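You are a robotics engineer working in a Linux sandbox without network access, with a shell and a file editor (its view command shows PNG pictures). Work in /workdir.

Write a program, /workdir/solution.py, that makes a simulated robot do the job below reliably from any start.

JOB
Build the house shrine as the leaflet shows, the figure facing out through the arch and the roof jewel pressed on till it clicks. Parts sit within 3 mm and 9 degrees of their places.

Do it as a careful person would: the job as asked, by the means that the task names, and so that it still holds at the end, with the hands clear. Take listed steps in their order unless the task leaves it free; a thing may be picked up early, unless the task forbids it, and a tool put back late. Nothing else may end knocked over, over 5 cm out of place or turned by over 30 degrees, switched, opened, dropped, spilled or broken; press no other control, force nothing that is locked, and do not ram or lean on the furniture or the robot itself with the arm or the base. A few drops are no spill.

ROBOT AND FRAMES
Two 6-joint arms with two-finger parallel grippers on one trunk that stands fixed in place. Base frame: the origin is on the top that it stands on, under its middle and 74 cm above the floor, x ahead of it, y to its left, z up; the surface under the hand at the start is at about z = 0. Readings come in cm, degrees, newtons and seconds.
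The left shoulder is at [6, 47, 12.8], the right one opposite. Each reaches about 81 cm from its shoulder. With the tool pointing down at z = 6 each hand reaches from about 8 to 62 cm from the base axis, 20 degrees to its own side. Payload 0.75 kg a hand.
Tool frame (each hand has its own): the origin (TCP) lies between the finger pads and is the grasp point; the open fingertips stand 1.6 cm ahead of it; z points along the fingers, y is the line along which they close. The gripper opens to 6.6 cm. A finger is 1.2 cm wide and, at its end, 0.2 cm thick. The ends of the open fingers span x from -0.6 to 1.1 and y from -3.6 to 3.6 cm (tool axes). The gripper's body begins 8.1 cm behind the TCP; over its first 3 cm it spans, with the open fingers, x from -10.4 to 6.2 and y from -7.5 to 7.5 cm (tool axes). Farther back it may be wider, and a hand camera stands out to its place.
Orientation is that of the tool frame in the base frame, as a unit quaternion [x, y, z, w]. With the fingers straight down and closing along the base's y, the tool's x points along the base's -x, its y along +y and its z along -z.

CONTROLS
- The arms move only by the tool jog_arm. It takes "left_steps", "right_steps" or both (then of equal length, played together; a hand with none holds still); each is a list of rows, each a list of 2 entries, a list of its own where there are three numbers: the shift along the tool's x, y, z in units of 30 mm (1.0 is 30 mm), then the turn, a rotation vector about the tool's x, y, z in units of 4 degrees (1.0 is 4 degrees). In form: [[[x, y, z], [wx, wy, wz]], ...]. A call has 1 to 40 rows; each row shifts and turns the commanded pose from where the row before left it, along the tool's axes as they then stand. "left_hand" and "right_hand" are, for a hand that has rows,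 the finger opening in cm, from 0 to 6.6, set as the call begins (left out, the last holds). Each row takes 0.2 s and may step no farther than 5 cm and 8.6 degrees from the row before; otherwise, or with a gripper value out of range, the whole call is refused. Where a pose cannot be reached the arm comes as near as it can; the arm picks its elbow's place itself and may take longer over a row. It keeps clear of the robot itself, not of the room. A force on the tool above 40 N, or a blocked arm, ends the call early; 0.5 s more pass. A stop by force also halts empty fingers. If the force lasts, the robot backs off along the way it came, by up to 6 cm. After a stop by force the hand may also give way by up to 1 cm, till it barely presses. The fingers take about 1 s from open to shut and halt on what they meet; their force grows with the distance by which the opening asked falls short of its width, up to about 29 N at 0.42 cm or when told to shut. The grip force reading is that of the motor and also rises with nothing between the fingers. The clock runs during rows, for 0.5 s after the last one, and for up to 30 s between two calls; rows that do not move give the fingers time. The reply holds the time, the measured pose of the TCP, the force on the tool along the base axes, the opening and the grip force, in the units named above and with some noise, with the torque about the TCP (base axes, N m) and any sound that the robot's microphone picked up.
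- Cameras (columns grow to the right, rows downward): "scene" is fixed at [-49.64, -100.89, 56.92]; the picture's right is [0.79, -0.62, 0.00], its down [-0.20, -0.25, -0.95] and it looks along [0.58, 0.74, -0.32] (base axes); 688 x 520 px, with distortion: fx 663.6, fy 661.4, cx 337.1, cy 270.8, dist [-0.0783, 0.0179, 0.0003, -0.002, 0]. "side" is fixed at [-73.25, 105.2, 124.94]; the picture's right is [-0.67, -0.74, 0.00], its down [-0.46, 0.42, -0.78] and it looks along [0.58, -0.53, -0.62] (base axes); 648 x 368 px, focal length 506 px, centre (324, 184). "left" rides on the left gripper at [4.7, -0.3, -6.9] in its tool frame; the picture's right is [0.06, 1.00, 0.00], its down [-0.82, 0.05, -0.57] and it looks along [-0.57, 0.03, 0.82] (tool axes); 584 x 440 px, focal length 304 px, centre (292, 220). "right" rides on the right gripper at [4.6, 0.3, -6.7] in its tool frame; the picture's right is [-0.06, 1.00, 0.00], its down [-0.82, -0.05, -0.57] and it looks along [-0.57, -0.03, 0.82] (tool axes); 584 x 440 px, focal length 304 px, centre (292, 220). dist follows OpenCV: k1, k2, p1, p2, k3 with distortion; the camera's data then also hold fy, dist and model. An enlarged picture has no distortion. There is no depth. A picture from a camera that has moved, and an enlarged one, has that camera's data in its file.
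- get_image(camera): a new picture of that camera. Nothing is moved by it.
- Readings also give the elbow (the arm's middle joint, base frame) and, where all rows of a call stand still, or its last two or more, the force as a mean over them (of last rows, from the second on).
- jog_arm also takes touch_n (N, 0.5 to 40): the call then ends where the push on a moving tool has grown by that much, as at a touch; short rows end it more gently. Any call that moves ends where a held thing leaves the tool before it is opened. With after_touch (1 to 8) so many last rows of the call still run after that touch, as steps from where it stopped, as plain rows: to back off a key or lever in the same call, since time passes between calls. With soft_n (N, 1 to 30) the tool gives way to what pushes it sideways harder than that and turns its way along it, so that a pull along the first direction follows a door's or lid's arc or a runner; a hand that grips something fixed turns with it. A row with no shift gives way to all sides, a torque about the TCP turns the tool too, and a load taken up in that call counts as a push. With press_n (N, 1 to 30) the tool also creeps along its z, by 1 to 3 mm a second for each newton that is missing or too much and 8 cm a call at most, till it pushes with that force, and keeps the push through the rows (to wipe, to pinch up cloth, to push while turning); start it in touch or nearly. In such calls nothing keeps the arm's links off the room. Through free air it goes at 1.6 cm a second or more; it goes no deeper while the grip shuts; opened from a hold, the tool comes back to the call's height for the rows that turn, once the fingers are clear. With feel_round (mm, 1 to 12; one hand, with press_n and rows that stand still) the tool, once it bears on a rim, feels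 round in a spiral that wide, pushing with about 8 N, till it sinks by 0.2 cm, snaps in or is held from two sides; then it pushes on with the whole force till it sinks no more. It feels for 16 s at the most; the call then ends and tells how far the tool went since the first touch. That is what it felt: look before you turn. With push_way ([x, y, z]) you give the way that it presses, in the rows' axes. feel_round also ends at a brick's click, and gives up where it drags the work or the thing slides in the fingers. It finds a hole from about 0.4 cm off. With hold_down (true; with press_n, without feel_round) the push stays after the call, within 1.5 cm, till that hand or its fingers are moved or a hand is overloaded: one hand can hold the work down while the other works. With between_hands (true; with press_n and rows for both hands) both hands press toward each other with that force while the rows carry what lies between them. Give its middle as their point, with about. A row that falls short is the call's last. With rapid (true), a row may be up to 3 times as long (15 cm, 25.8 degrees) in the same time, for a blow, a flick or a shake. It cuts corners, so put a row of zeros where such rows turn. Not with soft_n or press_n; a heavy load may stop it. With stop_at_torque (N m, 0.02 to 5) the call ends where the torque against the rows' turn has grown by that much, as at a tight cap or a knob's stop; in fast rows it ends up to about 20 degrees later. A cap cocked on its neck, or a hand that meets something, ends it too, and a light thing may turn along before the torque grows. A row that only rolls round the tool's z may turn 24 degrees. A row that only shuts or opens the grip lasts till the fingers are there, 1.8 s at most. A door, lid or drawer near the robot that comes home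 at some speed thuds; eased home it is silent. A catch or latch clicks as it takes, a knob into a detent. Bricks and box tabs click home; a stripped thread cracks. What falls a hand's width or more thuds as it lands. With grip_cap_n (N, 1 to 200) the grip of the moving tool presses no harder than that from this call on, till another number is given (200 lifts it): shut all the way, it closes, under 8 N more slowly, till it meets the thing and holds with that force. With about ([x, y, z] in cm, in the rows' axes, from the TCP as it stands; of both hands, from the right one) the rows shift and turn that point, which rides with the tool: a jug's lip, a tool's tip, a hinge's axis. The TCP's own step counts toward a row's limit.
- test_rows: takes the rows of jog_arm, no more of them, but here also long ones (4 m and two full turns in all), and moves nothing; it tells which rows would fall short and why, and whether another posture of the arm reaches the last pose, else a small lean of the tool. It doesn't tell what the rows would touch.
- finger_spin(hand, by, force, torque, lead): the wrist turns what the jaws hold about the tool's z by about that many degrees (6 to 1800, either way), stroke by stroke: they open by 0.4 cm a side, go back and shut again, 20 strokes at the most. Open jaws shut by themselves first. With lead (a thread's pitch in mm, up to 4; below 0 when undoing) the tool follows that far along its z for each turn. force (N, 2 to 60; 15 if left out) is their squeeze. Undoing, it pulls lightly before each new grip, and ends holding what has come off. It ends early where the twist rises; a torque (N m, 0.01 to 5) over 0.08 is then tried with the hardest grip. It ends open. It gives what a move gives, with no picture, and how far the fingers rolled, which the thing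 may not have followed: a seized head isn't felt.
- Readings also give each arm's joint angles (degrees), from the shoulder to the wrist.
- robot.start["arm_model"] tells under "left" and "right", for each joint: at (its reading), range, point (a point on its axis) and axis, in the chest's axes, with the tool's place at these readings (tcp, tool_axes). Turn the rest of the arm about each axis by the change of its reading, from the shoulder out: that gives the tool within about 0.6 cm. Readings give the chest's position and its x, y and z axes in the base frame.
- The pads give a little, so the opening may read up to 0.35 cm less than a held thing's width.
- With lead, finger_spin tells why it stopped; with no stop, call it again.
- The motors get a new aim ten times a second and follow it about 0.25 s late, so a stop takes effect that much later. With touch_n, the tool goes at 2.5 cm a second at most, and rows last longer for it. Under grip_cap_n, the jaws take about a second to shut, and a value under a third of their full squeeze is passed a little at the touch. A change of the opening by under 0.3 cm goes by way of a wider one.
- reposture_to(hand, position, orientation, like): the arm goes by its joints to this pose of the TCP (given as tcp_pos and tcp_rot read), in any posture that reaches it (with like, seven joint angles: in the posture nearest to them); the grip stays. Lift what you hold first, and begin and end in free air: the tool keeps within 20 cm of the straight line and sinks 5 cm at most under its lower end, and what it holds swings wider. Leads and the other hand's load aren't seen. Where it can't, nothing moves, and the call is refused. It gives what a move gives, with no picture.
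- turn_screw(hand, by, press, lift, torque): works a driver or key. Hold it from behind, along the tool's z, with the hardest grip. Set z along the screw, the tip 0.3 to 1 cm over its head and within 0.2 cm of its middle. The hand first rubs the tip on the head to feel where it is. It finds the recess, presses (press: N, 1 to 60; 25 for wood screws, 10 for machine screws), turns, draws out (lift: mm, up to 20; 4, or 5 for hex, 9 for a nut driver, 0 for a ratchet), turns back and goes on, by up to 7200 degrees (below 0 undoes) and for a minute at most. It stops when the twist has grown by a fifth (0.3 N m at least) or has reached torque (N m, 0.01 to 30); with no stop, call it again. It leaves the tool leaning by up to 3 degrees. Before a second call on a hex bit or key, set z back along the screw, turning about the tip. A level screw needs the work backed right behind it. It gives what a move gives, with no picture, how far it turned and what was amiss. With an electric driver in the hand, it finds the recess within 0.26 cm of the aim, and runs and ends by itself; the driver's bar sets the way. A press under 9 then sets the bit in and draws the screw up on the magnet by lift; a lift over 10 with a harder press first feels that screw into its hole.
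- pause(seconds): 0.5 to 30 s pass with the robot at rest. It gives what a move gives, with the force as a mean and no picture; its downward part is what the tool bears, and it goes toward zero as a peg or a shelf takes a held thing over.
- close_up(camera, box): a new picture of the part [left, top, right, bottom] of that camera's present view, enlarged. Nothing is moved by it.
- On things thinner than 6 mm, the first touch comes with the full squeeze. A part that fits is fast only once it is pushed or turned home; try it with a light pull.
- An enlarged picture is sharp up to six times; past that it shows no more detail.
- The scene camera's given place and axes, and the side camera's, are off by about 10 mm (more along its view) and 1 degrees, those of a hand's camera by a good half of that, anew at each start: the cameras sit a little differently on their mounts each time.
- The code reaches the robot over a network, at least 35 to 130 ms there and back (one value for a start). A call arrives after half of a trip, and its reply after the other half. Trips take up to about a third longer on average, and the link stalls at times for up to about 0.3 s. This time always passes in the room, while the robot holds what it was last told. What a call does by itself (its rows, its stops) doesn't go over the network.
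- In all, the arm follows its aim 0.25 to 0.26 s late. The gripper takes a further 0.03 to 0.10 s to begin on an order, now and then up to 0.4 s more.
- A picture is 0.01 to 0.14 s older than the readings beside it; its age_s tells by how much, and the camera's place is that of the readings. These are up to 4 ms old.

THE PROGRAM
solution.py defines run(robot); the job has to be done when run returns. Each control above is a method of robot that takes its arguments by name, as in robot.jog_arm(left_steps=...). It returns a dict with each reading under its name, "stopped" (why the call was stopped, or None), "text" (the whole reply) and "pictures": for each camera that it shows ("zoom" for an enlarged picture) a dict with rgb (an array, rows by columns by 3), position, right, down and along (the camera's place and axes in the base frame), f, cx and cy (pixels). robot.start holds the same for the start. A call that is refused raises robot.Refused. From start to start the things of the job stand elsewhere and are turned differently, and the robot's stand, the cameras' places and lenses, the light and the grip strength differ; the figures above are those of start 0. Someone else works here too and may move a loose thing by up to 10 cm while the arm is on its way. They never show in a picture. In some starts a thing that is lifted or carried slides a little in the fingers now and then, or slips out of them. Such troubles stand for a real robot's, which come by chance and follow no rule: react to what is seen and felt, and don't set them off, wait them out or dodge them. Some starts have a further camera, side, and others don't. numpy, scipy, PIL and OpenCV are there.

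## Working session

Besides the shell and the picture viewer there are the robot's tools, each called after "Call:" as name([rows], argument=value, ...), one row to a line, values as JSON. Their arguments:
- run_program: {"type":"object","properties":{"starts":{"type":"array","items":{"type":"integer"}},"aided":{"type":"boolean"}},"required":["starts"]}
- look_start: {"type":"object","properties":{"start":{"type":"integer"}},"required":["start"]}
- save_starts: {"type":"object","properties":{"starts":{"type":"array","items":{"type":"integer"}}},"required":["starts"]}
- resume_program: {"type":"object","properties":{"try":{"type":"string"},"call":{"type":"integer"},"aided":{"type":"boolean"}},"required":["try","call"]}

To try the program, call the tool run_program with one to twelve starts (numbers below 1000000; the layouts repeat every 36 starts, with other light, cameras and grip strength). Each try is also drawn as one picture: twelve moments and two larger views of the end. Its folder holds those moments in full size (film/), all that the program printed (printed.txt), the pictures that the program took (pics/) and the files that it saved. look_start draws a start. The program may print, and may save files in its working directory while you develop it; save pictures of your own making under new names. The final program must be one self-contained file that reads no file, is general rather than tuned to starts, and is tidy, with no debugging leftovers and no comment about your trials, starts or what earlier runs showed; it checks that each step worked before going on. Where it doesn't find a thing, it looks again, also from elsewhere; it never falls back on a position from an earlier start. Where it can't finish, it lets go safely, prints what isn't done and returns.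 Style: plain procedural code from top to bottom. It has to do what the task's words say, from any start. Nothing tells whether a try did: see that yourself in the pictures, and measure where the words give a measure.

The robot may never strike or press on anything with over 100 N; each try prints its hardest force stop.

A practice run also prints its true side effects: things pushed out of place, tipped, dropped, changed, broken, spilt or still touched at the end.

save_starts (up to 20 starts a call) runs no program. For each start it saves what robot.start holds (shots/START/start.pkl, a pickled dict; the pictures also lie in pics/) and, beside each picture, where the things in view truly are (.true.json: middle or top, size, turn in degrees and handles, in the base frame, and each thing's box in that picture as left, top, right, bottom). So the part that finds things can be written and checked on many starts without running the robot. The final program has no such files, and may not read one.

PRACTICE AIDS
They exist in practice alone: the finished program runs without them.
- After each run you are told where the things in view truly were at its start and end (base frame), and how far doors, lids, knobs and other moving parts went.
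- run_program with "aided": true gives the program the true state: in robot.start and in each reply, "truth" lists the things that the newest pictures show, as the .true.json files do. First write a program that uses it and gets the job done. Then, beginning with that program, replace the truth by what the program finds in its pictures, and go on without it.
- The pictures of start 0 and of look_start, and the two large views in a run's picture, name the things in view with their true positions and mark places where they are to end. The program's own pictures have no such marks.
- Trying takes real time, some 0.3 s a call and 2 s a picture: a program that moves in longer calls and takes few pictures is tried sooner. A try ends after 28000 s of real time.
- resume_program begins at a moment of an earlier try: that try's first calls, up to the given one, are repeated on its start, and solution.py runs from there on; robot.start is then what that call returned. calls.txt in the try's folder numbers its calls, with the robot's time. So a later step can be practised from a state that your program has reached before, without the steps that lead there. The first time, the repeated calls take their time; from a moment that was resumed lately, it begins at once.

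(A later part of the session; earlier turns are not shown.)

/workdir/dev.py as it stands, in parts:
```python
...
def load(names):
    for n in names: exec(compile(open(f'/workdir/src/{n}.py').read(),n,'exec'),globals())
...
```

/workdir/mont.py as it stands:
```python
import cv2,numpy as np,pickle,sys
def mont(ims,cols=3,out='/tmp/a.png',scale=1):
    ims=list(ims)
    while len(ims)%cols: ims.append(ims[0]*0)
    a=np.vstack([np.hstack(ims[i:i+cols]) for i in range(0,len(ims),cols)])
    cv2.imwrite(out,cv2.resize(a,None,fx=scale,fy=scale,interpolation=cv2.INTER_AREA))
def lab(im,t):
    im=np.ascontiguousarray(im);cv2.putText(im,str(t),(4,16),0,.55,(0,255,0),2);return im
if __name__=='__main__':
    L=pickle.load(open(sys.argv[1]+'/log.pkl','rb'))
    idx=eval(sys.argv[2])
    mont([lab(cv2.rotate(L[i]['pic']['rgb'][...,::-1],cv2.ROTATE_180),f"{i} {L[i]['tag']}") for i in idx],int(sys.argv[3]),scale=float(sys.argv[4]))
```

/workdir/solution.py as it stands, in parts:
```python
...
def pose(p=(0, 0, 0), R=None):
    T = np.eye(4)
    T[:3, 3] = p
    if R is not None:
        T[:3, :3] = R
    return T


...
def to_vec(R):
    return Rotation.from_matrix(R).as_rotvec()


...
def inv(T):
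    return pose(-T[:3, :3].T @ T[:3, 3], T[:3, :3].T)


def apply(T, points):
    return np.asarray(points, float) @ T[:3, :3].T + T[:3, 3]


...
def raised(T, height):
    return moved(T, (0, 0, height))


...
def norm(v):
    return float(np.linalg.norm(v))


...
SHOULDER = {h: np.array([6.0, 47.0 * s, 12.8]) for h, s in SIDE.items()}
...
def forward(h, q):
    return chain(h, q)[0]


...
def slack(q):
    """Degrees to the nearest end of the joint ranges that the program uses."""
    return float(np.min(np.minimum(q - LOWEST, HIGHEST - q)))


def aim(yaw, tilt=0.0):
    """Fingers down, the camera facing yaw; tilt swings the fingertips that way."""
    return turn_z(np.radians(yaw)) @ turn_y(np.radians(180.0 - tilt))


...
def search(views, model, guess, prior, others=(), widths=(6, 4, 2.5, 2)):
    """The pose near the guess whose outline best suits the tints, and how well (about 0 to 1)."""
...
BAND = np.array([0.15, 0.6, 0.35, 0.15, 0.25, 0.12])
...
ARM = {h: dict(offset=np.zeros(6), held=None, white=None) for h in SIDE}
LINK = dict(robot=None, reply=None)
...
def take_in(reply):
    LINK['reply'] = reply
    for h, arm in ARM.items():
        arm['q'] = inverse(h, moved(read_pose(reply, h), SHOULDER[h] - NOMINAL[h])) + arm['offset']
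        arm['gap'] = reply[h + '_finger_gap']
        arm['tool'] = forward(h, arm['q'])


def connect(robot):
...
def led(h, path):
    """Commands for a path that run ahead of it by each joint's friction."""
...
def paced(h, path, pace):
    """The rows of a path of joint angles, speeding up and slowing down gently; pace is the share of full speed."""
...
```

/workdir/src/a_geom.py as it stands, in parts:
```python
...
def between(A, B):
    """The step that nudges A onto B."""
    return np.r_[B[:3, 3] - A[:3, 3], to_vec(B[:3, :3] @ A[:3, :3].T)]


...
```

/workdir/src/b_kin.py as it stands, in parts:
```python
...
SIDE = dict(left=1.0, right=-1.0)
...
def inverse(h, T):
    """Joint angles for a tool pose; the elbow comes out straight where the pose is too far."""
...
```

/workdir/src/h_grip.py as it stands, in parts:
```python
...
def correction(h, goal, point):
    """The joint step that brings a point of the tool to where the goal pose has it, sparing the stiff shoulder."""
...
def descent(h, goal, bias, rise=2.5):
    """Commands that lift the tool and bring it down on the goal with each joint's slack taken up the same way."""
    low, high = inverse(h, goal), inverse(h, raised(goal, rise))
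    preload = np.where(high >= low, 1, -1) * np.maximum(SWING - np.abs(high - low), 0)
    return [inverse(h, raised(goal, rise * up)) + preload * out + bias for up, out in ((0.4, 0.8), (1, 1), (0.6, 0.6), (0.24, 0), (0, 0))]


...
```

Call:
run_program(starts=[0,36,72,108,144,180])

```text
start 0: the program ran to its end; ended at 176 s after 49 calls; force stops 0; side effects: none; picture: runs/016_start0/film.png
truly, at the start (base frame, cm): shrine base middle [17.3, 3.4, 1.7], turned -88.0 degrees; lotus seat middle [37.3, 0.4, 1.3], turned -165.0 degrees; robed figure middle [47.5, -1.9, 3.7], turned -47.0 degrees; leaf halo middle [32.0, -29.4, 6.6], turned -7.0 degrees; lattice panel middle [34.1, -11.7, 6.5], turned -7.0 degrees; arch panel middle [33.6, -16.1, 6.5], turned -7.0 degrees; lattice panel middle [33.1, -20.5, 6.5], turned -7.0 degrees; plain panel middle [32.6, -24.8, 6.5], turned -7.0 degrees; grooved post middle [17.2, 33.8, 8.0], turned -68.0 degrees; grooved post middle [19.0, 29.1, 8.0], turned -68.0 degrees; grooved post middle [20.9, 24.5, 8.0], turned -68.0 degrees; grooved post middle [22.8, 19.8, 8.0], turned -68.0 degrees; ceiling board middle [42.1, 22.8, 1.2], turned -107.0 degrees; shrine roof middle [42.6, 44.2, 3.0], turned -51.0 degrees; candlestick middle [31.4, 1.8, 3.2], turned -53.0 degrees; candlestick middle [60.2, -25.0, 3.2], turned 144.0 degrees
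truly, at the end (base frame, cm): shrine base middle [17.3, 3.4, 1.7], turned -88.0 degrees; lotus seat middle [37.3, 0.4, 1.3], turned -165.0 degrees; robed figure middle [47.5, -1.9, 3.7], turned -47.0 degrees; leaf halo middle [32.0, -29.4, 6.6], turned -7.0 degrees; lattice panel middle [34.1, -11.7, 6.5], turned -7.0 degrees; arch panel middle [33.6, -16.1, 6.5], turned -7.0 degrees; lattice panel middle [33.1, -20.5, 6.5], turned -7.0 degrees; plain panel middle [32.6, -24.8, 6.5], turned -7.0 degrees; grooved post middle [17.2, 33.8, 8.0], turned -68.0 degrees; grooved post middle [19.0, 29.1, 8.0], turned -68.0 degrees; grooved post middle [20.9, 24.5, 8.0], turned -68.0 degrees; grooved post middle [22.8, 19.8, 8.0], turned -68.0 degrees; ceiling board middle [42.1, 22.8, 1.2], turned -107.0 degrees; shrine roof middle [42.6, 44.2, 3.0], turned -51.0 degrees; candlestick middle [31.4, 1.8, 3.2], turned -53.0 degrees; candlestick middle [60.2, -25.0, 3.2], turned 144.0 degrees

start 36: the program ran to its end; ended at 177 s after 49 calls; force stops 0; side effects: none; picture: runs/016_start36/film.png
truly, at the start (base frame, cm): shrine base middle [17.3, 3.4, 1.7], turned -88.0 degrees; lotus seat middle [37.3, 0.4, 1.3], turned -165.0 degrees; robed figure middle [47.5, -1.9, 3.7], turned -47.0 degrees; leaf halo middle [32.0, -29.4, 6.6], turned -7.0 degrees; lattice panel middle [34.1, -11.7, 6.5], turned -7.0 degrees; arch panel middle [33.6, -16.1, 6.5], turned -7.0 degrees; lattice panel middle [33.1, -20.5, 6.5], turned -7.0 degrees; plain panel middle [32.6, -24.9, 6.5], turned -7.0 degrees; grooved post middle [17.2, 33.7, 8.0], turned -68.0 degrees; grooved post middle [19.1, 29.1, 8.0], turned -68.0 degrees; grooved post middle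 [20.9, 24.5, 8.0], turned -68.0 degrees; grooved post middle [22.8, 19.8, 8.0], turned -68.0 degrees; ceiling board middle [42.1, 22.8, 1.2], turned -107.0 degrees; shrine roof middle [42.6, 44.2, 3.0], turned -51.0 degrees; candlestick middle [31.4, 1.8, 3.2], turned -53.0 degrees; candlestick middle [60.1, -25.0, 3.2], turned 144.0 degrees
truly, at the end (base frame, cm): shrine base middle [17.3, 3.4, 1.7], turned -88.0 degrees; lotus seat middle [37.3, 0.4, 1.3], turned -165.0 degrees; robed figure middle [47.5, -1.9, 3.7], turned -47.0 degrees; leaf halo middle [32.0, -29.4, 6.6], turned -7.0 degrees; lattice panel middle [34.1, -11.7, 6.5], turned -7.0 degrees; arch panel middle [33.6, -16.1, 6.5], turned -7.0 degrees; lattice panel middle [33.1, -20.5, 6.5], turned -7.0 degrees; plain panel middle [32.6, -24.9, 6.5], turned -7.0 degrees; grooved post middle [17.2, 33.7, 8.0], turned -68.0 degrees; grooved post middle [19.1, 29.1, 8.0], turned -68.0 degrees; grooved post middle [20.9, 24.5, 8.0], turned -68.0 degrees; grooved post middle [22.8, 19.8, 8.0], turned -68.0 degrees; ceiling board middle [42.1, 22.8, 1.2], turned -107.0 degrees; shrine roof middle [42.6, 44.2, 3.0], turned -51.0 degrees; candlestick middle [31.4, 1.8, 3.2], turned -53.0 degrees; candlestick middle [60.1, -25.0, 3.2], turned 144.0 degrees

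start 72: the program ran to its end; ended at 171 s after 38 calls; force stops 0; side effects: none; picture: runs/016_start72/film.png
truly, at the start (base frame, cm): shrine base middle [17.3, 3.4, 1.7], turned -88.0 degrees; lotus seat middle [37.3, 0.4, 1.3], turned -165.0 degrees; robed figure middle [47.5, -1.9, 3.7], turned -47.0 degrees; leaf halo middle [32.0, -29.4, 6.6], turned -7.0 degrees; lattice panel middle [34.1, -11.7, 6.5], turned -7.0 degrees; arch panel middle [33.6, -16.1, 6.5], turned -7.0 degrees; lattice panel middle [33.1, -20.5, 6.5], turned -7.0 degrees; plain panel middle [32.6, -24.9, 6.5], turned -7.0 degrees; grooved post middle [17.2, 33.7, 8.0], turned -68.0 degrees; grooved post middle [19.1, 29.1, 8.0], turned -68.0 degrees; grooved post middle [20.9, 24.5, 8.0], turned -68.0 degrees; grooved post middle [22.8, 19.8, 8.0], turned -68.0 degrees; ceiling board middle [42.1, 22.8, 1.2], turned -107.0 degrees; shrine roof middle [42.6, 44.2, 3.0], turned -51.0 degrees; candlestick middle [31.4, 1.8, 3.2], turned -53.0 degrees; candlestick middle [60.1, -25.0, 3.2], turned 144.0 degrees
truly, at the end (base frame, cm): shrine base middle [17.3, 3.4, 1.7], turned -88.0 degrees; lotus seat middle [37.3, 0.4, 1.3], turned -165.0 degrees; robed figure middle [47.5, -1.9, 3.7], turned -47.0 degrees; leaf halo middle [32.0, -29.4, 6.6], turned -7.0 degrees; lattice panel middle [34.1, -11.7, 6.5], turned -7.0 degrees; arch panel middle [33.6, -16.1, 6.5], turned -7.0 degrees; lattice panel middle [33.1, -20.5, 6.5], turned -7.0 degrees; plain panel middle [32.6, -24.9, 6.5], turned -7.0 degrees; grooved post middle [17.2, 33.7, 8.0], turned -68.0 degrees; grooved post middle [19.1, 29.1, 8.0], turned -68.0 degrees; grooved post middle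 [20.9, 24.5, 8.0], turned -68.0 degrees; grooved post middle [22.8, 19.8, 8.0], turned -68.0 degrees; ceiling board middle [42.1, 22.8, 1.2], turned -107.0 degrees; shrine roof middle [42.6, 44.2, 3.0], turned -51.0 degrees; candlestick middle [31.4, 1.8, 3.2], turned -53.0 degrees; candlestick middle [60.1, -25.0, 3.2], turned 144.0 degrees

start 108: the program ran to its end; ended at 176 s after 50 calls; force stops 0; side effects: none; picture: runs/016_start108/film.png
truly, at the start (base frame, cm): shrine base middle [17.3, 3.4, 1.7], turned -88.0 degrees; lotus seat middle [37.3, 0.4, 1.3], turned -165.0 degrees; robed figure middle [47.5, -1.9, 3.7], turned -47.0 degrees; leaf halo middle [32.0, -29.4, 6.6], turned -7.0 degrees; lattice panel middle [34.1, -11.7, 6.5], turned -7.0 degrees; arch panel middle [33.6, -16.1, 6.5], turned -7.0 degrees; lattice panel middle [33.1, -20.5, 6.5], turned -7.0 degrees; plain panel middle [32.6, -24.8, 6.5], turned -7.0 degrees; grooved post middle [17.2, 33.8, 8.0], turned -68.0 degrees; grooved post middle [19.0, 29.1, 8.0], turned -68.0 degrees; grooved post middle [20.9, 24.5, 8.0], turned -68.0 degrees; grooved post middle [22.8, 19.8, 8.0], turned -68.0 degrees; ceiling board middle [42.1, 22.8, 1.2], turned -107.0 degrees; shrine roof middle [42.6, 44.2, 3.0], turned -51.0 degrees; candlestick middle [31.4, 1.8, 3.2], turned -53.0 degrees; candlestick middle [60.2, -25.0, 3.2], turned 144.0 degrees
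truly, at the end (base frame, cm): shrine base middle [17.3, 3.4, 1.7], turned -88.0 degrees; lotus seat middle [37.3, 0.4, 1.3], turned -165.0 degrees; robed figure middle [47.5, -1.9, 3.7], turned -47.0 degrees; leaf halo middle [32.0, -29.4, 6.6], turned -7.0 degrees; lattice panel middle [34.1, -11.7, 6.5], turned -7.0 degrees; arch panel middle [33.6, -16.1, 6.5], turned -7.0 degrees; lattice panel middle [33.1, -20.5, 6.5], turned -7.0 degrees; plain panel middle [32.6, -24.8, 6.5], turned -7.0 degrees; grooved post middle [17.2, 33.8, 8.0], turned -68.0 degrees; grooved post middle [19.0, 29.1, 8.0], turned -68.0 degrees; grooved post middle [20.9, 24.5, 8.0], turned -68.0 degrees; grooved post middle [22.8, 19.8, 8.0], turned -68.0 degrees; ceiling board middle [42.1, 22.8, 1.2], turned -107.0 degrees; shrine roof middle [42.6, 44.2, 3.0], turned -51.0 degrees; candlestick middle [31.4, 1.8, 3.2], turned -53.0 degrees; candlestick middle [60.2, -25.0, 3.2], turned 144.0 degrees

start 144: the program ran to its end; ended at 174 s after 38 calls; force stops 0; side effects: none; picture: runs/016_start144/film.png
truly, at the start (base frame, cm): shrine base middle [17.3, 3.4, 1.7], turned -88.0 degrees; lotus seat middle [37.3, 0.4, 1.3], turned -165.0 degrees; robed figure middle [47.5, -1.9, 3.7], turned -47.0 degrees; leaf halo middle [32.0, -29.4, 6.6], turned -7.0 degrees; lattice panel middle [34.1, -11.7, 6.5], turned -7.0 degrees; arch panel middle [33.6, -16.1, 6.5], turned -7.0 degrees; lattice panel middle [33.1, -20.5, 6.5], turned -7.0 degrees; plain panel middle [32.6, -24.8, 6.5], turned -7.0 degrees; grooved post middle [17.2, 33.8, 8.0], turned -68.0 degrees; grooved post middle [19.0, 29.1, 8.0], turned -68.0 degrees; grooved post middle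 [20.9, 24.5, 8.0], turned -68.0 degrees; grooved post middle [22.8, 19.8, 8.0], turned -68.0 degrees; ceiling board middle [42.1, 22.8, 1.2], turned -107.0 degrees; shrine roof middle [42.6, 44.2, 3.0], turned -51.0 degrees; candlestick middle [31.4, 1.8, 3.2], turned -53.0 degrees; candlestick middle [60.2, -25.0, 3.2], turned 144.0 degrees
truly, at the end (base frame, cm): shrine base middle [17.3, 3.4, 1.7], turned -88.0 degrees; lotus seat middle [37.3, 0.4, 1.3], turned -165.0 degrees; robed figure middle [47.5, -1.9, 3.7], turned -47.0 degrees; leaf halo middle [32.0, -29.4, 6.6], turned -7.0 degrees; lattice panel middle [34.1, -11.7, 6.5], turned -7.0 degrees; arch panel middle [33.6, -16.1, 6.5], turned -7.0 degrees; lattice panel middle [33.1, -20.5, 6.5], turned -7.0 degrees; plain panel middle [32.6, -24.8, 6.5], turned -7.0 degrees; grooved post middle [17.2, 33.8, 8.0], turned -68.0 degrees; grooved post middle [19.0, 29.1, 8.0], turned -68.0 degrees; grooved post middle [20.9, 24.5, 8.0], turned -68.0 degrees; grooved post middle [22.8, 19.8, 8.0], turned -68.0 degrees; ceiling board middle [42.1, 22.8, 1.2], turned -107.0 degrees; shrine roof middle [42.6, 44.2, 3.0], turned -51.0 degrees; candlestick middle [31.4, 1.8, 3.2], turned -53.0 degrees; candlestick middle [60.2, -25.0, 3.2], turned 144.0 degrees

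start 180: the program ran to its end; ended at 135 s after 43 calls; force stops 0; side effects: none; picture: runs/016_start180/film.png
truly, at the start (base frame, cm): shrine base middle [17.3, 3.4, 1.7], turned -88.0 degrees; lotus seat middle [37.3, 0.4, 1.3], turned -165.0 degrees; robed figure middle [47.5, -1.9, 3.7], turned -47.0 degrees; leaf halo middle [32.0, -29.4, 6.6], turned -7.0 degrees; lattice panel middle [34.1, -11.7, 6.5], turned -7.0 degrees; arch panel middle [33.6, -16.1, 6.5], turned -7.0 degrees; lattice panel middle [33.1, -20.5, 6.5], turned -7.0 degrees; plain panel middle [32.6, -24.8, 6.5], turned -7.0 degrees; grooved post middle [17.2, 33.8, 8.0], turned -68.0 degrees; grooved post middle [19.0, 29.1, 8.0], turned -68.0 degrees; grooved post middle [20.9, 24.5, 8.0], turned -68.0 degrees; grooved post middle [22.8, 19.8, 8.0], turned -68.0 degrees; ceiling board middle [42.1, 22.8, 1.2], turned -107.0 degrees; shrine roof middle [42.6, 44.2, 3.0], turned -51.0 degrees; candlestick middle [31.4, 1.8, 3.2], turned -53.0 degrees; candlestick middle [60.2, -25.0, 3.2], turned 144.0 degrees
truly, at the end (base frame, cm): shrine base middle [17.3, 3.4, 1.7], turned -88.0 degrees; lotus seat middle [37.3, 0.4, 1.3], turned -165.0 degrees; robed figure middle [47.5, -1.9, 3.7], turned -47.0 degrees; leaf halo middle [32.0, -29.4, 6.6], turned -7.0 degrees; lattice panel middle [34.1, -11.7, 6.5], turned -7.0 degrees; arch panel middle [33.6, -16.1, 6.5], turned -7.0 degrees; lattice panel middle [33.1, -20.5, 6.5], turned -7.0 degrees; plain panel middle [32.6, -24.8, 6.5], turned -7.0 degrees; grooved post middle [17.2, 33.8, 8.0], turned -68.0 degrees; grooved post middle [19.0, 29.1, 8.0], turned -68.0 degrees; grooved post middle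 [20.9, 24.5, 8.0], turned -68.0 degrees; grooved post middle [22.8, 19.8, 8.0], turned -68.0 degrees; ceiling board middle [42.1, 22.8, 1.2], turned -107.0 degrees; shrine roof middle [42.6, 44.2, 3.0], turned -51.0 degrees; candlestick middle [31.4, 1.8, 3.2], turned -53.0 degrees; candlestick middle [60.2, -25.0, 3.2], turned 144.0 degrees
```

```bash
cd /workdir; cat > t.py <<'EOF'
from dev import *
def get(s):
    var,L=pickle.load(open(f'runs/016_start{s}/L.pkl','rb'));return L[1:]
L=get(0)
for h in SIDE:
    print(h)
    t0=None;last=None
    for tag,t,C,M,F in L[:24]:
        if tag!=last: t0=t;last=tag
        print(tag,round(t-t0,1),inverse(h,M[h])-inverse(h,C[h]),between(C[h],M[h])[:3]*10)
EOF
python3 t.py
```

```text
left
0 0.0 [ 0.13  1.51 -0.86  0.45  0.57 -0.09] [ 0.6 -4.2 -7.6]
0 1.1 [ 0.13  1.51 -0.87  0.35  0.64 -0.09] [ 0.7 -3.8 -7.5]
0 2.2 [ 0.11  1.48 -0.85  0.35  0.65 -0.11] [ 0.7 -3.6 -7.4]
0 3.3 [ 0.1   1.47 -0.85  0.35  0.66 -0.12] [ 0.7 -3.5 -7.3]
0 5.0 [ 0.09  1.42 -0.81  0.35  0.66 -0.13] [ 0.6 -3.3 -7.2]
0 6.6 [ 0.08  1.4  -0.81  0.36  0.68 -0.15] [ 0.6 -3.1 -7. ]
0 9.2 [ 0.08  1.23 -0.62  0.3   0.56 -0.14] [ 0.4 -2.7 -6.7]
0 11.8 [ 0.06  1.21 -0.64  0.31  0.6  -0.16] [ 0.4 -2.5 -6.4]
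0 16.5 [ 0.08  1.1  -0.6   0.25  0.58 -0.15] [ 0.3 -2.3 -5.7]
0 21.2 [ 0.09  1.01 -0.53  0.19  0.49 -0.13] [ 0.3 -2.2 -5.4]
0 29.8 [ 0.    0.83 -0.48  0.25  0.45 -0.25] [ 0.4 -1.6 -4.2]
0 40.4 [ 0.    0.77 -0.61  0.19  0.55 -0.11] [ 0.5 -1.4 -3. ]
1 0.0 [-0.05 -0.49  0.19 -0.3   0.1  -0.08] [-0.3  2.3  2.8]
1 1.1 [-0.04 -0.36  0.02  0.11  0.18 -0.08] [-1.   0.9  2.7]
1 2.2 [-0.03 -0.35  0.02  0.11  0.17 -0.07] [-1.   0.8  2.6]
1 3.3 [-0.03 -0.35  0.06  0.11  0.13 -0.07] [-1.   0.8  2.4]
1 5.0 [-0.02 -0.34  0.06  0.11  0.12 -0.06] [-1.   0.7  2.3]
1 6.6 [-0.04 -0.37  0.12  0.11  0.08 -0.08] [-1.   0.9  2.2]
1 9.2 [-0.04 -0.35  0.12  0.11  0.06 -0.08] [-0.9  0.8  2. ]
1 11.9 [-0.08 -0.37  0.21  0.22 -0.05 -0.11] [-0.9  0.7  1.8]
1 16.5 [-0.06 -0.32  0.14  0.22 -0.05 -0.09] [-0.8  0.4  1.7]
1 21.1 [-0.04 -0.29  0.17  0.21 -0.09 -0.07] [-0.8  0.2  1.4]
1 29.8 [-0.06 -0.15  0.01  0.17  0.08 -0.09] [-0.5  0.3  1.1]
1 40.4 [-0.04 -0.13  0.03  0.16  0.03 -0.07] [-0.5  0.1  0.8]
right
0 0.0 [-0.18  2.   -0.92  0.5   0.57 -0.12] [  2.9   3.6 -11. ]
0 1.1 [-0.19  1.98 -0.91  0.38  0.61 -0.16] [  3.1   3.1 -10.8]
0 2.2 [-0.23  1.82 -0.67  0.47  0.39 -0.18] [  3.    3.  -10.8]
0 3.3 [-0.25  1.79 -0.64  0.47  0.4  -0.19] [  3.    2.8 -10.7]
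0 5.0 [-0.26  1.76 -0.64  0.47  0.42 -0.12] [  3.    2.6 -10.5]
0 6.6 [-0.28  1.7  -0.58  0.47  0.43 -0.13] [  2.9   2.3 -10.3]
0 9.2 [-0.24  1.68 -0.62  0.36  0.5  -0.12] [  2.8   2.1 -10. ]
0 11.8 [-0.26  1.61 -0.6   0.33  0.45 -0.15] [ 3.   1.9 -9.5]
0 16.5 [-0.3   1.45 -0.5   0.42  0.36 -0.16] [ 2.8  1.7 -8.8]
0 21.2 [-0.31  1.36 -0.49  0.39  0.34 -0.27] [ 2.8  1.5 -8.1]
0 29.8 [-0.31  1.06 -0.27  0.34  0.19 -0.28] [ 2.5  0.9 -6.9]
0 40.4 [-0.31  1.01 -0.48  0.32  0.34 -0.13] [ 2.5  0.7 -5.4]
1 0.0 [-0.36 -0.85  0.6   0.1  -0.36 -0.23] [ 0.4 -3.2  3.5]
1 1.1 [-0.29 -0.72  0.38  0.1  -0.26 -0.16] [ 0.3 -2.5  3.7]
1 2.2 [-0.27 -0.68  0.29  0.1  -0.22 -0.14] [ 0.3 -2.3  3.8]
1 3.3 [-0.27 -0.63  0.18  0.1  -0.16 -0.14] [ 0.4 -2.2  4. ]
1 5.0 [-0.3  -0.71  0.28  0.19 -0.31 -0.14] [ 0.4 -2.   4.1]
1 6.6 [-0.26 -0.67  0.19  0.19 -0.27 -0.27] [ 0.3 -1.7  4.2]
1 9.2 [-0.24 -0.63  0.14  0.19 -0.25 -0.25] [ 0.3 -1.5  4.2]
1 11.9 [-0.23 -0.59  0.08  0.19 -0.23 -0.23] [ 0.3 -1.3  4.2]
1 16.5 [-0.23 -0.58  0.14  0.19 -0.31 -0.23] [ 0.4 -1.2  3.8]
1 21.1 [-0.23 -0.36 -0.15  0.24 -0.01 -0.22] [ 0.4 -1.   3.6]
1 29.8 [-0.15 -0.31 -0.13  0.13 -0.06 -0.17] [ 0.4 -0.7  3.1]
1 40.4 [-0.21 -0.24 -0.03  0.29 -0.03 -0.19] [ 0.2 -0.7  2. ]
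```

```bash
cd /workdir; cat > t.py <<'EOF'
from dev import *
np.set_printoptions(precision=1)
def get(s):
    var,L=pickle.load(open(f'runs/016_start{s}/L.pkl','rb'));return L[1:]
def e(l,h): return between(l[2][h],l[3][h])*(10,10,10,57.3,57.3,57.3)
for s in (72,144):
    L=get(s);print(s)
    for l in L[::3]: print(l[0],*[np.r_[(l[3][h][:3,3]-L[0][3][h][:3,3])*10,e(l,h)[3:]] for h in SIDE])
L=get(108);print(108)
for l in L[:26]: print(l[0],*[e(l,h) for h in SIDE])
L=get(180);print(180)
for l in L[:42]:
    print(l[0],*[e(l,h) for h in SIDE])
EOF
python3 t.py
```

```text
72
-1 [0.  0.  0.  0.5 0.4 0.1] [ 0.   0.   0.  -0.4  0.4 -0.1]
0 [0.1 0.4 1.1 0.4 0.3 0.1] [-0.2 -0.1  1.  -0.3  0.4 -0.1]
1 [0.4 0.7 2.8 0.2 0.2 0.1] [ 0.1 -0.3  1.9 -0.3  0.2 -0.1]
2 [0.4 0.7 3.5 0.2 0.1 0.1] [ 0.4 -0.3  3.  -0.1  0.1 -0.1]
3 [ 0.4  0.8  3.9  0.2 -0.   0.1] [ 0.7 -0.6  3.2 -0.1  0.1 -0.1]
4 [0.4 0.9 4.3 0.1 0.  0.1] [ 1.3 -0.6  4.6  0.1 -0.1 -0.1]
5 [0.9 1.4 5.  0.1 0.  0.1] [ 1.5 -0.7  4.7 -0.   0.  -0.1]
6 [ 1.5  1.1  5.8 -0.1 -0.2  0.1] [ 1.9 -1.   4.4 -0.   0.  -0.1]
7 [ 1.7  1.1  5.8 -0.1 -0.2  0.2] [ 2.4 -1.   5.  -0.   0.  -0.1]
8 [ 2.6  1.   6.7 -0.2 -0.3  0.2] [ 2.5 -1.1  5.  -0.   0.  -0.1]
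9 [ 2.9  1.   6.6 -0.2 -0.3  0.2] [ 3.1 -1.1  5.  -0.   0.  -0.1]
10 [ 3.   1.   6.3 -0.1 -0.2  0.2] [ 3.4 -1.3  4.7 -0.   0.  -0.1]
11 [ 2.9  1.   6.  -0.1 -0.2  0.2] [ 3.8 -1.3  5.2  0.1 -0.1 -0.1]
144
-1 [ 0.   0.   0.   0.2  0.1 -0. ] [ 0.   0.   0.   0.4 -0.2 -0.2]
0 [ 0.5 -0.3  0.   0.2  0.1 -0. ] [ 0.3  0.1 -0.2  0.4 -0.2 -0.2]
1 [ 0.9 -0.7  0.1  0.2  0.1 -0. ] [ 0.8  0.3 -0.8  0.4  0.  -0.2]
2 [ 1.4 -0.6 -0.9  0.2  0.2 -0. ] [ 1.2  0.6 -0.6  0.4  0.  -0.3]
3 [ 2.2 -0.3 -1.1  0.2  0.2 -0. ] [ 1.9 -0.2 -1.8  0.3 -0.1 -0.2]
4 [ 2.6 -0.4 -1.1  0.2  0.2 -0.1] [ 2.5  0.1 -0.8  0.4  0.  -0.2]
5 [ 3.1 -0.7 -1.3  0.2  0.2 -0.1] [ 3.   0.4 -0.9  0.4  0.  -0.2]
6 [ 3.7 -0.9 -1.   0.2  0.2 -0. ] [ 2.9  0.2 -1.7  0.3 -0.1 -0.2]
7 [ 4.4 -0.3 -1.3  0.2  0.2 -0. ] [ 3.2 -0.1 -2.3  0.2  0.1 -0.2]
8 [ 5.1 -0.4 -0.8  0.2  0.2 -0. ] [ 3.4 -0.4 -2.4  0.2  0.1 -0.2]
9 [ 5.6 -0.7 -1.4  0.2  0.2 -0.1] [ 4.6 -0.4 -1.8  0.3 -0.1 -0.2]
10 [ 5.5 -0.9 -2.4  0.3  0.3 -0.1] [ 4.7 -0.5 -3.1  0.3  0.2 -0.2]
11 [ 5.9 -1.1 -1.9  0.3  0.3 -0.1] [ 5.  -0.4 -3.4  0.3  0.2 -0.2]
108
-1 [-0.9  0.6  3.1 -0.5  0.   0.2] [ 0.2  1.  -8.2 -0.5  0.7 -0.2]
0 [ 0.9  1.3  2.7 -0.3  0.1  0.1] [ 2.2 -0.5 -3.4 -0.2  0.5 -0.1]
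0 [ 1.3  0.8  3.2 -0.3 -0.  -0. ] [ 2.5 -0.5 -2.1 -0.1  0.3 -0.1]
0 [ 0.5  1.1  0.7 -0.   0.1 -0. ] [ 2.2  0.  -3.7 -0.2  0.4 -0.1]
0 [ 1.8  1.1  1.  -0.   0.  -0. ] [ 1.7  0.4 -4.1 -0.2  0.4 -0.1]
0 [ 1.2  0.4  2.2 -0.   0.  -0. ] [ 2.3 -0.2 -3.4 -0.2  0.4 -0.1]
0 [ 1.2  0.2  2.6 -0.2 -0.  -0. ] [ 2.  -0.3 -5.3 -0.2  0.5 -0.1]
0 [ 1.7  1.6  0.5  0.   0.3 -0. ] [ 2.1 -0.8 -3.3 -0.2  0.5 -0.1]
0 [ 1.3  1.1  0.7 -0.   0.1 -0. ] [ 2.3 -0.3 -2.3 -0.1  0.3 -0.1]
0 [ 2.3  1.   4.3 -0.3 -0.  -0. ] [ 1.6  0.2 -3.6 -0.2  0.4 -0.1]
0 [ 2.2  1.4  2.3 -0.   0.  -0. ] [ 1.9 -0.3 -2.7 -0.2  0.4 -0.1]
0 [ 1.7  1.5  1.3 -0.   0.1 -0. ] [ 1.5 -0.4 -3.5 -0.2  0.4  0. ]
0 [ 1.7  1.4  0.3  0.1  0.2 -0.1] [ 1.  -0.1 -3.  -0.1  0.3  0. ]
1 [ 3.1  1.2  3.  -0.   0.  -0. ] [ 1.7  0.5 -1.9 -0.1  0.3 -0.1]
1 [ 3.1  1.8  1.2 -0.   0.  -0. ] [ 2.1  0.1 -3.2 -0.2  0.4 -0.1]
1 [ 3.6  1.7  1.  -0.2 -0.  -0. ] [ 2.1 -0.5 -4.  -0.3  0.6 -0.1]
1 [ 3.2  0.9  2.1 -0.2 -0.  -0. ] [ 2.   0.  -5.1 -0.2  0.5 -0.1]
1 [ 3.5  0.7  3.  -0.2 -0.2 -0. ] [ 2.3 -0.2 -3.2 -0.2  0.4 -0.1]
1 [ 3.4  1.4  1.9 -0.   0.  -0. ] [ 2.   0.1 -4.8 -0.2  0.5 -0.1]
1 [ 3.1  1.3  1.6 -0.   0.1 -0. ] [ 1.4 -0.2 -5.4 -0.3  0.6 -0.1]
1 [ 3.4  1.8  1.8 -0.   0.1 -0. ] [ 1.9  0.1 -4.4 -0.2  0.4 -0.1]
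1 [ 3.5  1.2  2.4 -0.2 -0.  -0. ] [ 1.7 -0.2 -4.2 -0.2  0.5 -0.1]
1 [ 3.1  1.3  1.1 -0.   0.  -0. ] [ 2.2 -0.3 -4.2 -0.2  0.5 -0.1]
1 [ 2.5  1.3 -1.1  0.1  0.2 -0. ] [ 1.7 -0.3 -4.5 -0.2  0.5 -0. ]
1 [ 2.1  1.1 -1.6  0.1  0.1 -0.1] [ 0.9 -0.7 -3.9 -0.2  0.4  0. ]
2 [ 4.4  1.9  2.4 -0.1 -0.1 -0. ] [ 1.3 -0.3 -0.6  0.2  0.1 -0.1]
180
0 [ -0.3  -2.6 -10.5   0.7   1.5  -0.3] [  0.9   3.5 -10.6  -0.8   1.4   0. ]
0 [ 0.8 -0.5 -8.6  0.5  1.  -0.4] [ 2.5  1.4 -8.6 -0.6  0.6 -0.2]
0 [ 0.4 -0.5 -5.7  0.5  0.7 -0.1] [ 2.3  0.2 -5.9 -0.6  0.6 -0.2]
0 [ 0.1 -0.3 -7.2  0.5  0.8 -0.2] [ 3.2  0.4 -7.3 -0.4  0.4 -0.2]
0 [ 0.2 -0.2 -7.   0.5  0.7 -0.2] [ 2.7 -0.2 -6.1 -0.4  0.6 -0.1]
0 [ 0.2 -0.2 -6.8  0.5  0.7 -0.2] [ 2.7 -0.2 -6.  -0.4  0.6 -0.1]
0 [-0.1 -0.1 -6.2  0.5  0.6 -0.2] [ 2.7 -0.2 -5.7 -0.4  0.6 -0.1]
1 [-1.6  2.8  2.7 -0.1 -0.1  0.1] [ 1.2 -4.   1.8  0.3 -0.4  0. ]
1 [-0.7  1.5 -0.1 -0.2  0.3  0.1] [ 1.3 -1.5  0.1  0.2  0.1 -0.1]
1 [-0.9  1.4 -1.   0.   0.3 -0. ] [ 2.7 -1.5 -1.6  0.1  0.3 -0.1]
1 [-0.9  1.9 -1.3  0.1  0.2 -0.1] [ 3.7 -0.8 -1.7  0.2 -0.   0. ]
1 [-1.5  1.4 -2.   0.1  0.4 -0.1] [ 3.9 -1.4 -2.8  0.1  0.1 -0. ]
1 [-1.5  1.4 -1.9  0.1  0.4 -0.1] [ 3.9 -1.4 -3.   0.1  0.1 -0. ]
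1 [-1.4  1.4 -1.8  0.1  0.4 -0.1] [ 3.9 -1.6 -3.2  0.1  0.1 -0. ]
2 [ -0.5  -0.9 -10.4   0.7   1.6  -0.4] [  4.5   3.1 -12.3  -0.9   1.2   0.2]
2 [-0.1  1.5 -6.   0.5  0.6 -0.2] [ 6.  -2.  -8.4 -0.3  0.5  0. ]
2 [-1.1  2.  -5.1  0.3  0.8 -0.3] [ 4.3 -1.9 -7.6 -0.4  0.6  0. ]
2 [-1.3  0.5 -4.8  0.4  0.6 -0.2] [ 3.6 -2.7 -9.6 -0.6  0.7 -0. ]
2 [-0.5  2.5 -5.3  0.4  0.6 -0.2] [ 3.2 -2.  -8.9 -0.4  0.6  0. ]
2 [-0.5  2.4 -5.1  0.4  0.6 -0.2] [ 3.1 -2.  -8.9 -0.4  0.6  0. ]
2 [-0.6  2.3 -5.   0.4  0.6 -0.2] [ 2.9 -1.9 -8.8 -0.4  0.6  0. ]
3 [-1.8  4.8  1.6 -0.2 -0.2  0.1] [ 1.  -4.1  0.2  0.5 -0.2  0.2]
3 [-1.8  1.8 -1.1  0.1  0.2 -0.2] [ 2.7 -3.1 -4.8 -0.1  0.3  0. ]
3 [-1.4  0.2 -1.8  0.1  0.5 -0.4] [ 2.7 -2.3 -7.4 -0.   0.3  0. ]
3 [-0.7 -0.4 -0.8  0.3  0.3 -0.2] [ 1.6 -2.5 -7.6 -0.2  0.5  0. ]
3 [-1.7 -0.4 -3.   0.3  0.7 -0.3] [ 2.2 -3.  -6.9 -0.1  0.3 -0.2]
3 [-1.8 -0.5 -2.9  0.2  0.5 -0.3] [ 2.1 -3.1 -7.  -0.1  0.3 -0.1]
3 [-1.8 -0.5 -2.7  0.2  0.5 -0.3] [ 1.9 -3.2 -7.2 -0.2  0.4 -0.1]
4 [-0.9 -3.7 -8.6  0.8  1.5 -0.3] [  1.4   0.7 -13.2  -0.6   1.4  -0.1]
4 [-0.2  2.7 -1.6  0.5  0.6 -0.2] [ 0.7 -4.3 -8.2 -0.2  0.4 -0.1]
4 [ 0.   2.9 -1.1  0.2  0.7 -0. ] [ 0.4 -2.8 -7.1 -0.   0.3 -0. ]
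4 [ 0.1  2.  -1.8  0.2  0.4 -0.3] [ 2.3 -3.  -8.3 -0.1  0.3 -0. ]
4 [ 0.1  1.6 -1.3  0.3  0.4 -0.2] [ 2.4 -2.2 -7.7 -0.1  0.3 -0.1]
4 [ 0.   1.4 -1.1  0.3  0.4 -0.2] [ 2.4 -2.1 -7.4 -0.1  0.3  0. ]
4 [ 0.   1.2 -0.8  0.3  0.4 -0.2] [ 2.3 -1.9 -6.7 -0.1  0.3  0. ]
5 [-0.9  3.6  4.4 -0.  -0.3 -0.1] [ 0.4 -4.8 -0.9  0.5 -0.2 -0.1]
5 [ 0.6  1.6  0.2  0.2  0.4 -0.3] [ 1.4 -2.  -9.8 -0.2  0.4 -0.1]
5 [ 0.6  4.8 -1.4  0.2  0.4 -0.3] [  1.5  -1.6 -10.3  -0.1   0.6  -0.1]
5 [-0.8  5.2 -0.6  0.3  0.5  0. ] [ 3.  -0.7 -8.6 -0.1  0.3 -0.1]
5 [0.9 3.5 1.4 0.3 0.4 0. ] [ 2.   0.4 -9.9  0.   0.6 -0.2]
5 [0.7 3.2 1.7 0.3 0.4 0. ] [ 1.8  0.5 -9.7  0.   0.6 -0.2]
5 [0.8 3.1 2.2 0.2 0.3 0. ] [ 1.8  0.7 -9.1  0.   0.6 -0.2]
```

```bash
cd /workdir
sed -i 's/^        print(.   settle.*#DEV$//' src/h_grip.py; python3 - <<'EOF'
s=open('/workdir/src/h_grip.py').read().replace("point)\n\n        if norm","point)\n        if norm");open('/workdir/src/h_grip.py','w').write(s)
EOF
cat > exp/e9.py <<'EOF'
import pickle,os,re
def run(robot):
    var=int(re.search(r'start(\d+)',os.getcwd()).group(1))//36
    connect(robot);OUT=[]
    def worker(h):
        arm=ARM[h];rng=np.random.default_rng(int(SIDE[h]+2))
        while True:
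            while True:
                a=np.radians(rng.uniform(30,48));d=rng.uniform(45,54)
                T=pose(SHOULDER[h]*[1,1,0]+[d*np.cos(a),-SIDE[h]*d*np.sin(a),rng.uniform(21,25)],aim(rng.uniform(-70,70)-SIDE[h]*40,rng.uniform(0,30)))
                if slack(inverse(h,raised(T,4)))>3 and abs(T[1,3])>14 and T[0,3]<48: break
            point=apply(inv(T),T[:3,3]-(0,0,12))
            yield led(h,paced(h,[arm['q'],inverse(h,raised(T,2))],1))
            bias=BAND*(1,0,1,1,1,1)*np.where(inverse(h,raised(T,2.5))>=inverse(h,T),-1,1);hist=[]
            at=lambda z:inverse(h,raised(T,z))+bias
            for n in range(14):
                if n<2 or var<2: yield descent(h,T,bias)+[at(0)]*2
                elif var==2: yield [at(.25),at(0),at(0)]
                elif var==3: yield [at(.6),at(.6),at(.2),at(0),at(0)]
                elif var==4: yield descent(h,T,bias,1.2)+[at(0)]
                elif var==5: yield [at(.15),at(-.15),at(.15),at(0),at(0)]
                step,miss=correction(h,T,point);hist.append(miss)
                if norm(miss[:2])<.04 and abs(miss[2])<.2: break
                bias=bias+step*(1 if n<1 else .8 if n<2 else .5 if var<2 else .7)
            res=[]
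            for k in (1,2):
                yield [at(-.4*k+.4-.1*(i+1)) for i in range(4)] if var==1 else [at(-.4*k),at(-.4*k)]
                res.append(correction(h,raised(T,-.4*k),point)[1])
            OUT.append((h,T,hist,res))
    W={h:worker(h) for h in SIDE}
    while LINK['reply']['time_s']<330:
        cs={h:next(W[h]) for h in SIDE};n=max(map(len,cs.values()));rows={}
        for h,c in cs.items():
            P=[forward(h,q) for q in [ARM[h]['command']]*(1+n-len(c))+c];ARM[h]['command']=c[-1]
            rows[h+'_steps']=[[(d[:3,3]/3).tolist(),(np.degrees(to_vec(d[:3,:3]))/4).tolist()] for d in [inv(a)@b for a,b in zip(P,P[1:])]]
        for i in range(0,n,40): take_in(robot.jog_arm(**{k:v[i:i+40] for k,v in rows.items()}))
        if LINK['reply']['stopped']: print('STOP')
    pickle.dump(OUT,open('L.pkl','wb'))
EOF
cat src/*.py exp/e9.py > solution.py; python3 -c "import solution"
```

```text
(no output)
```

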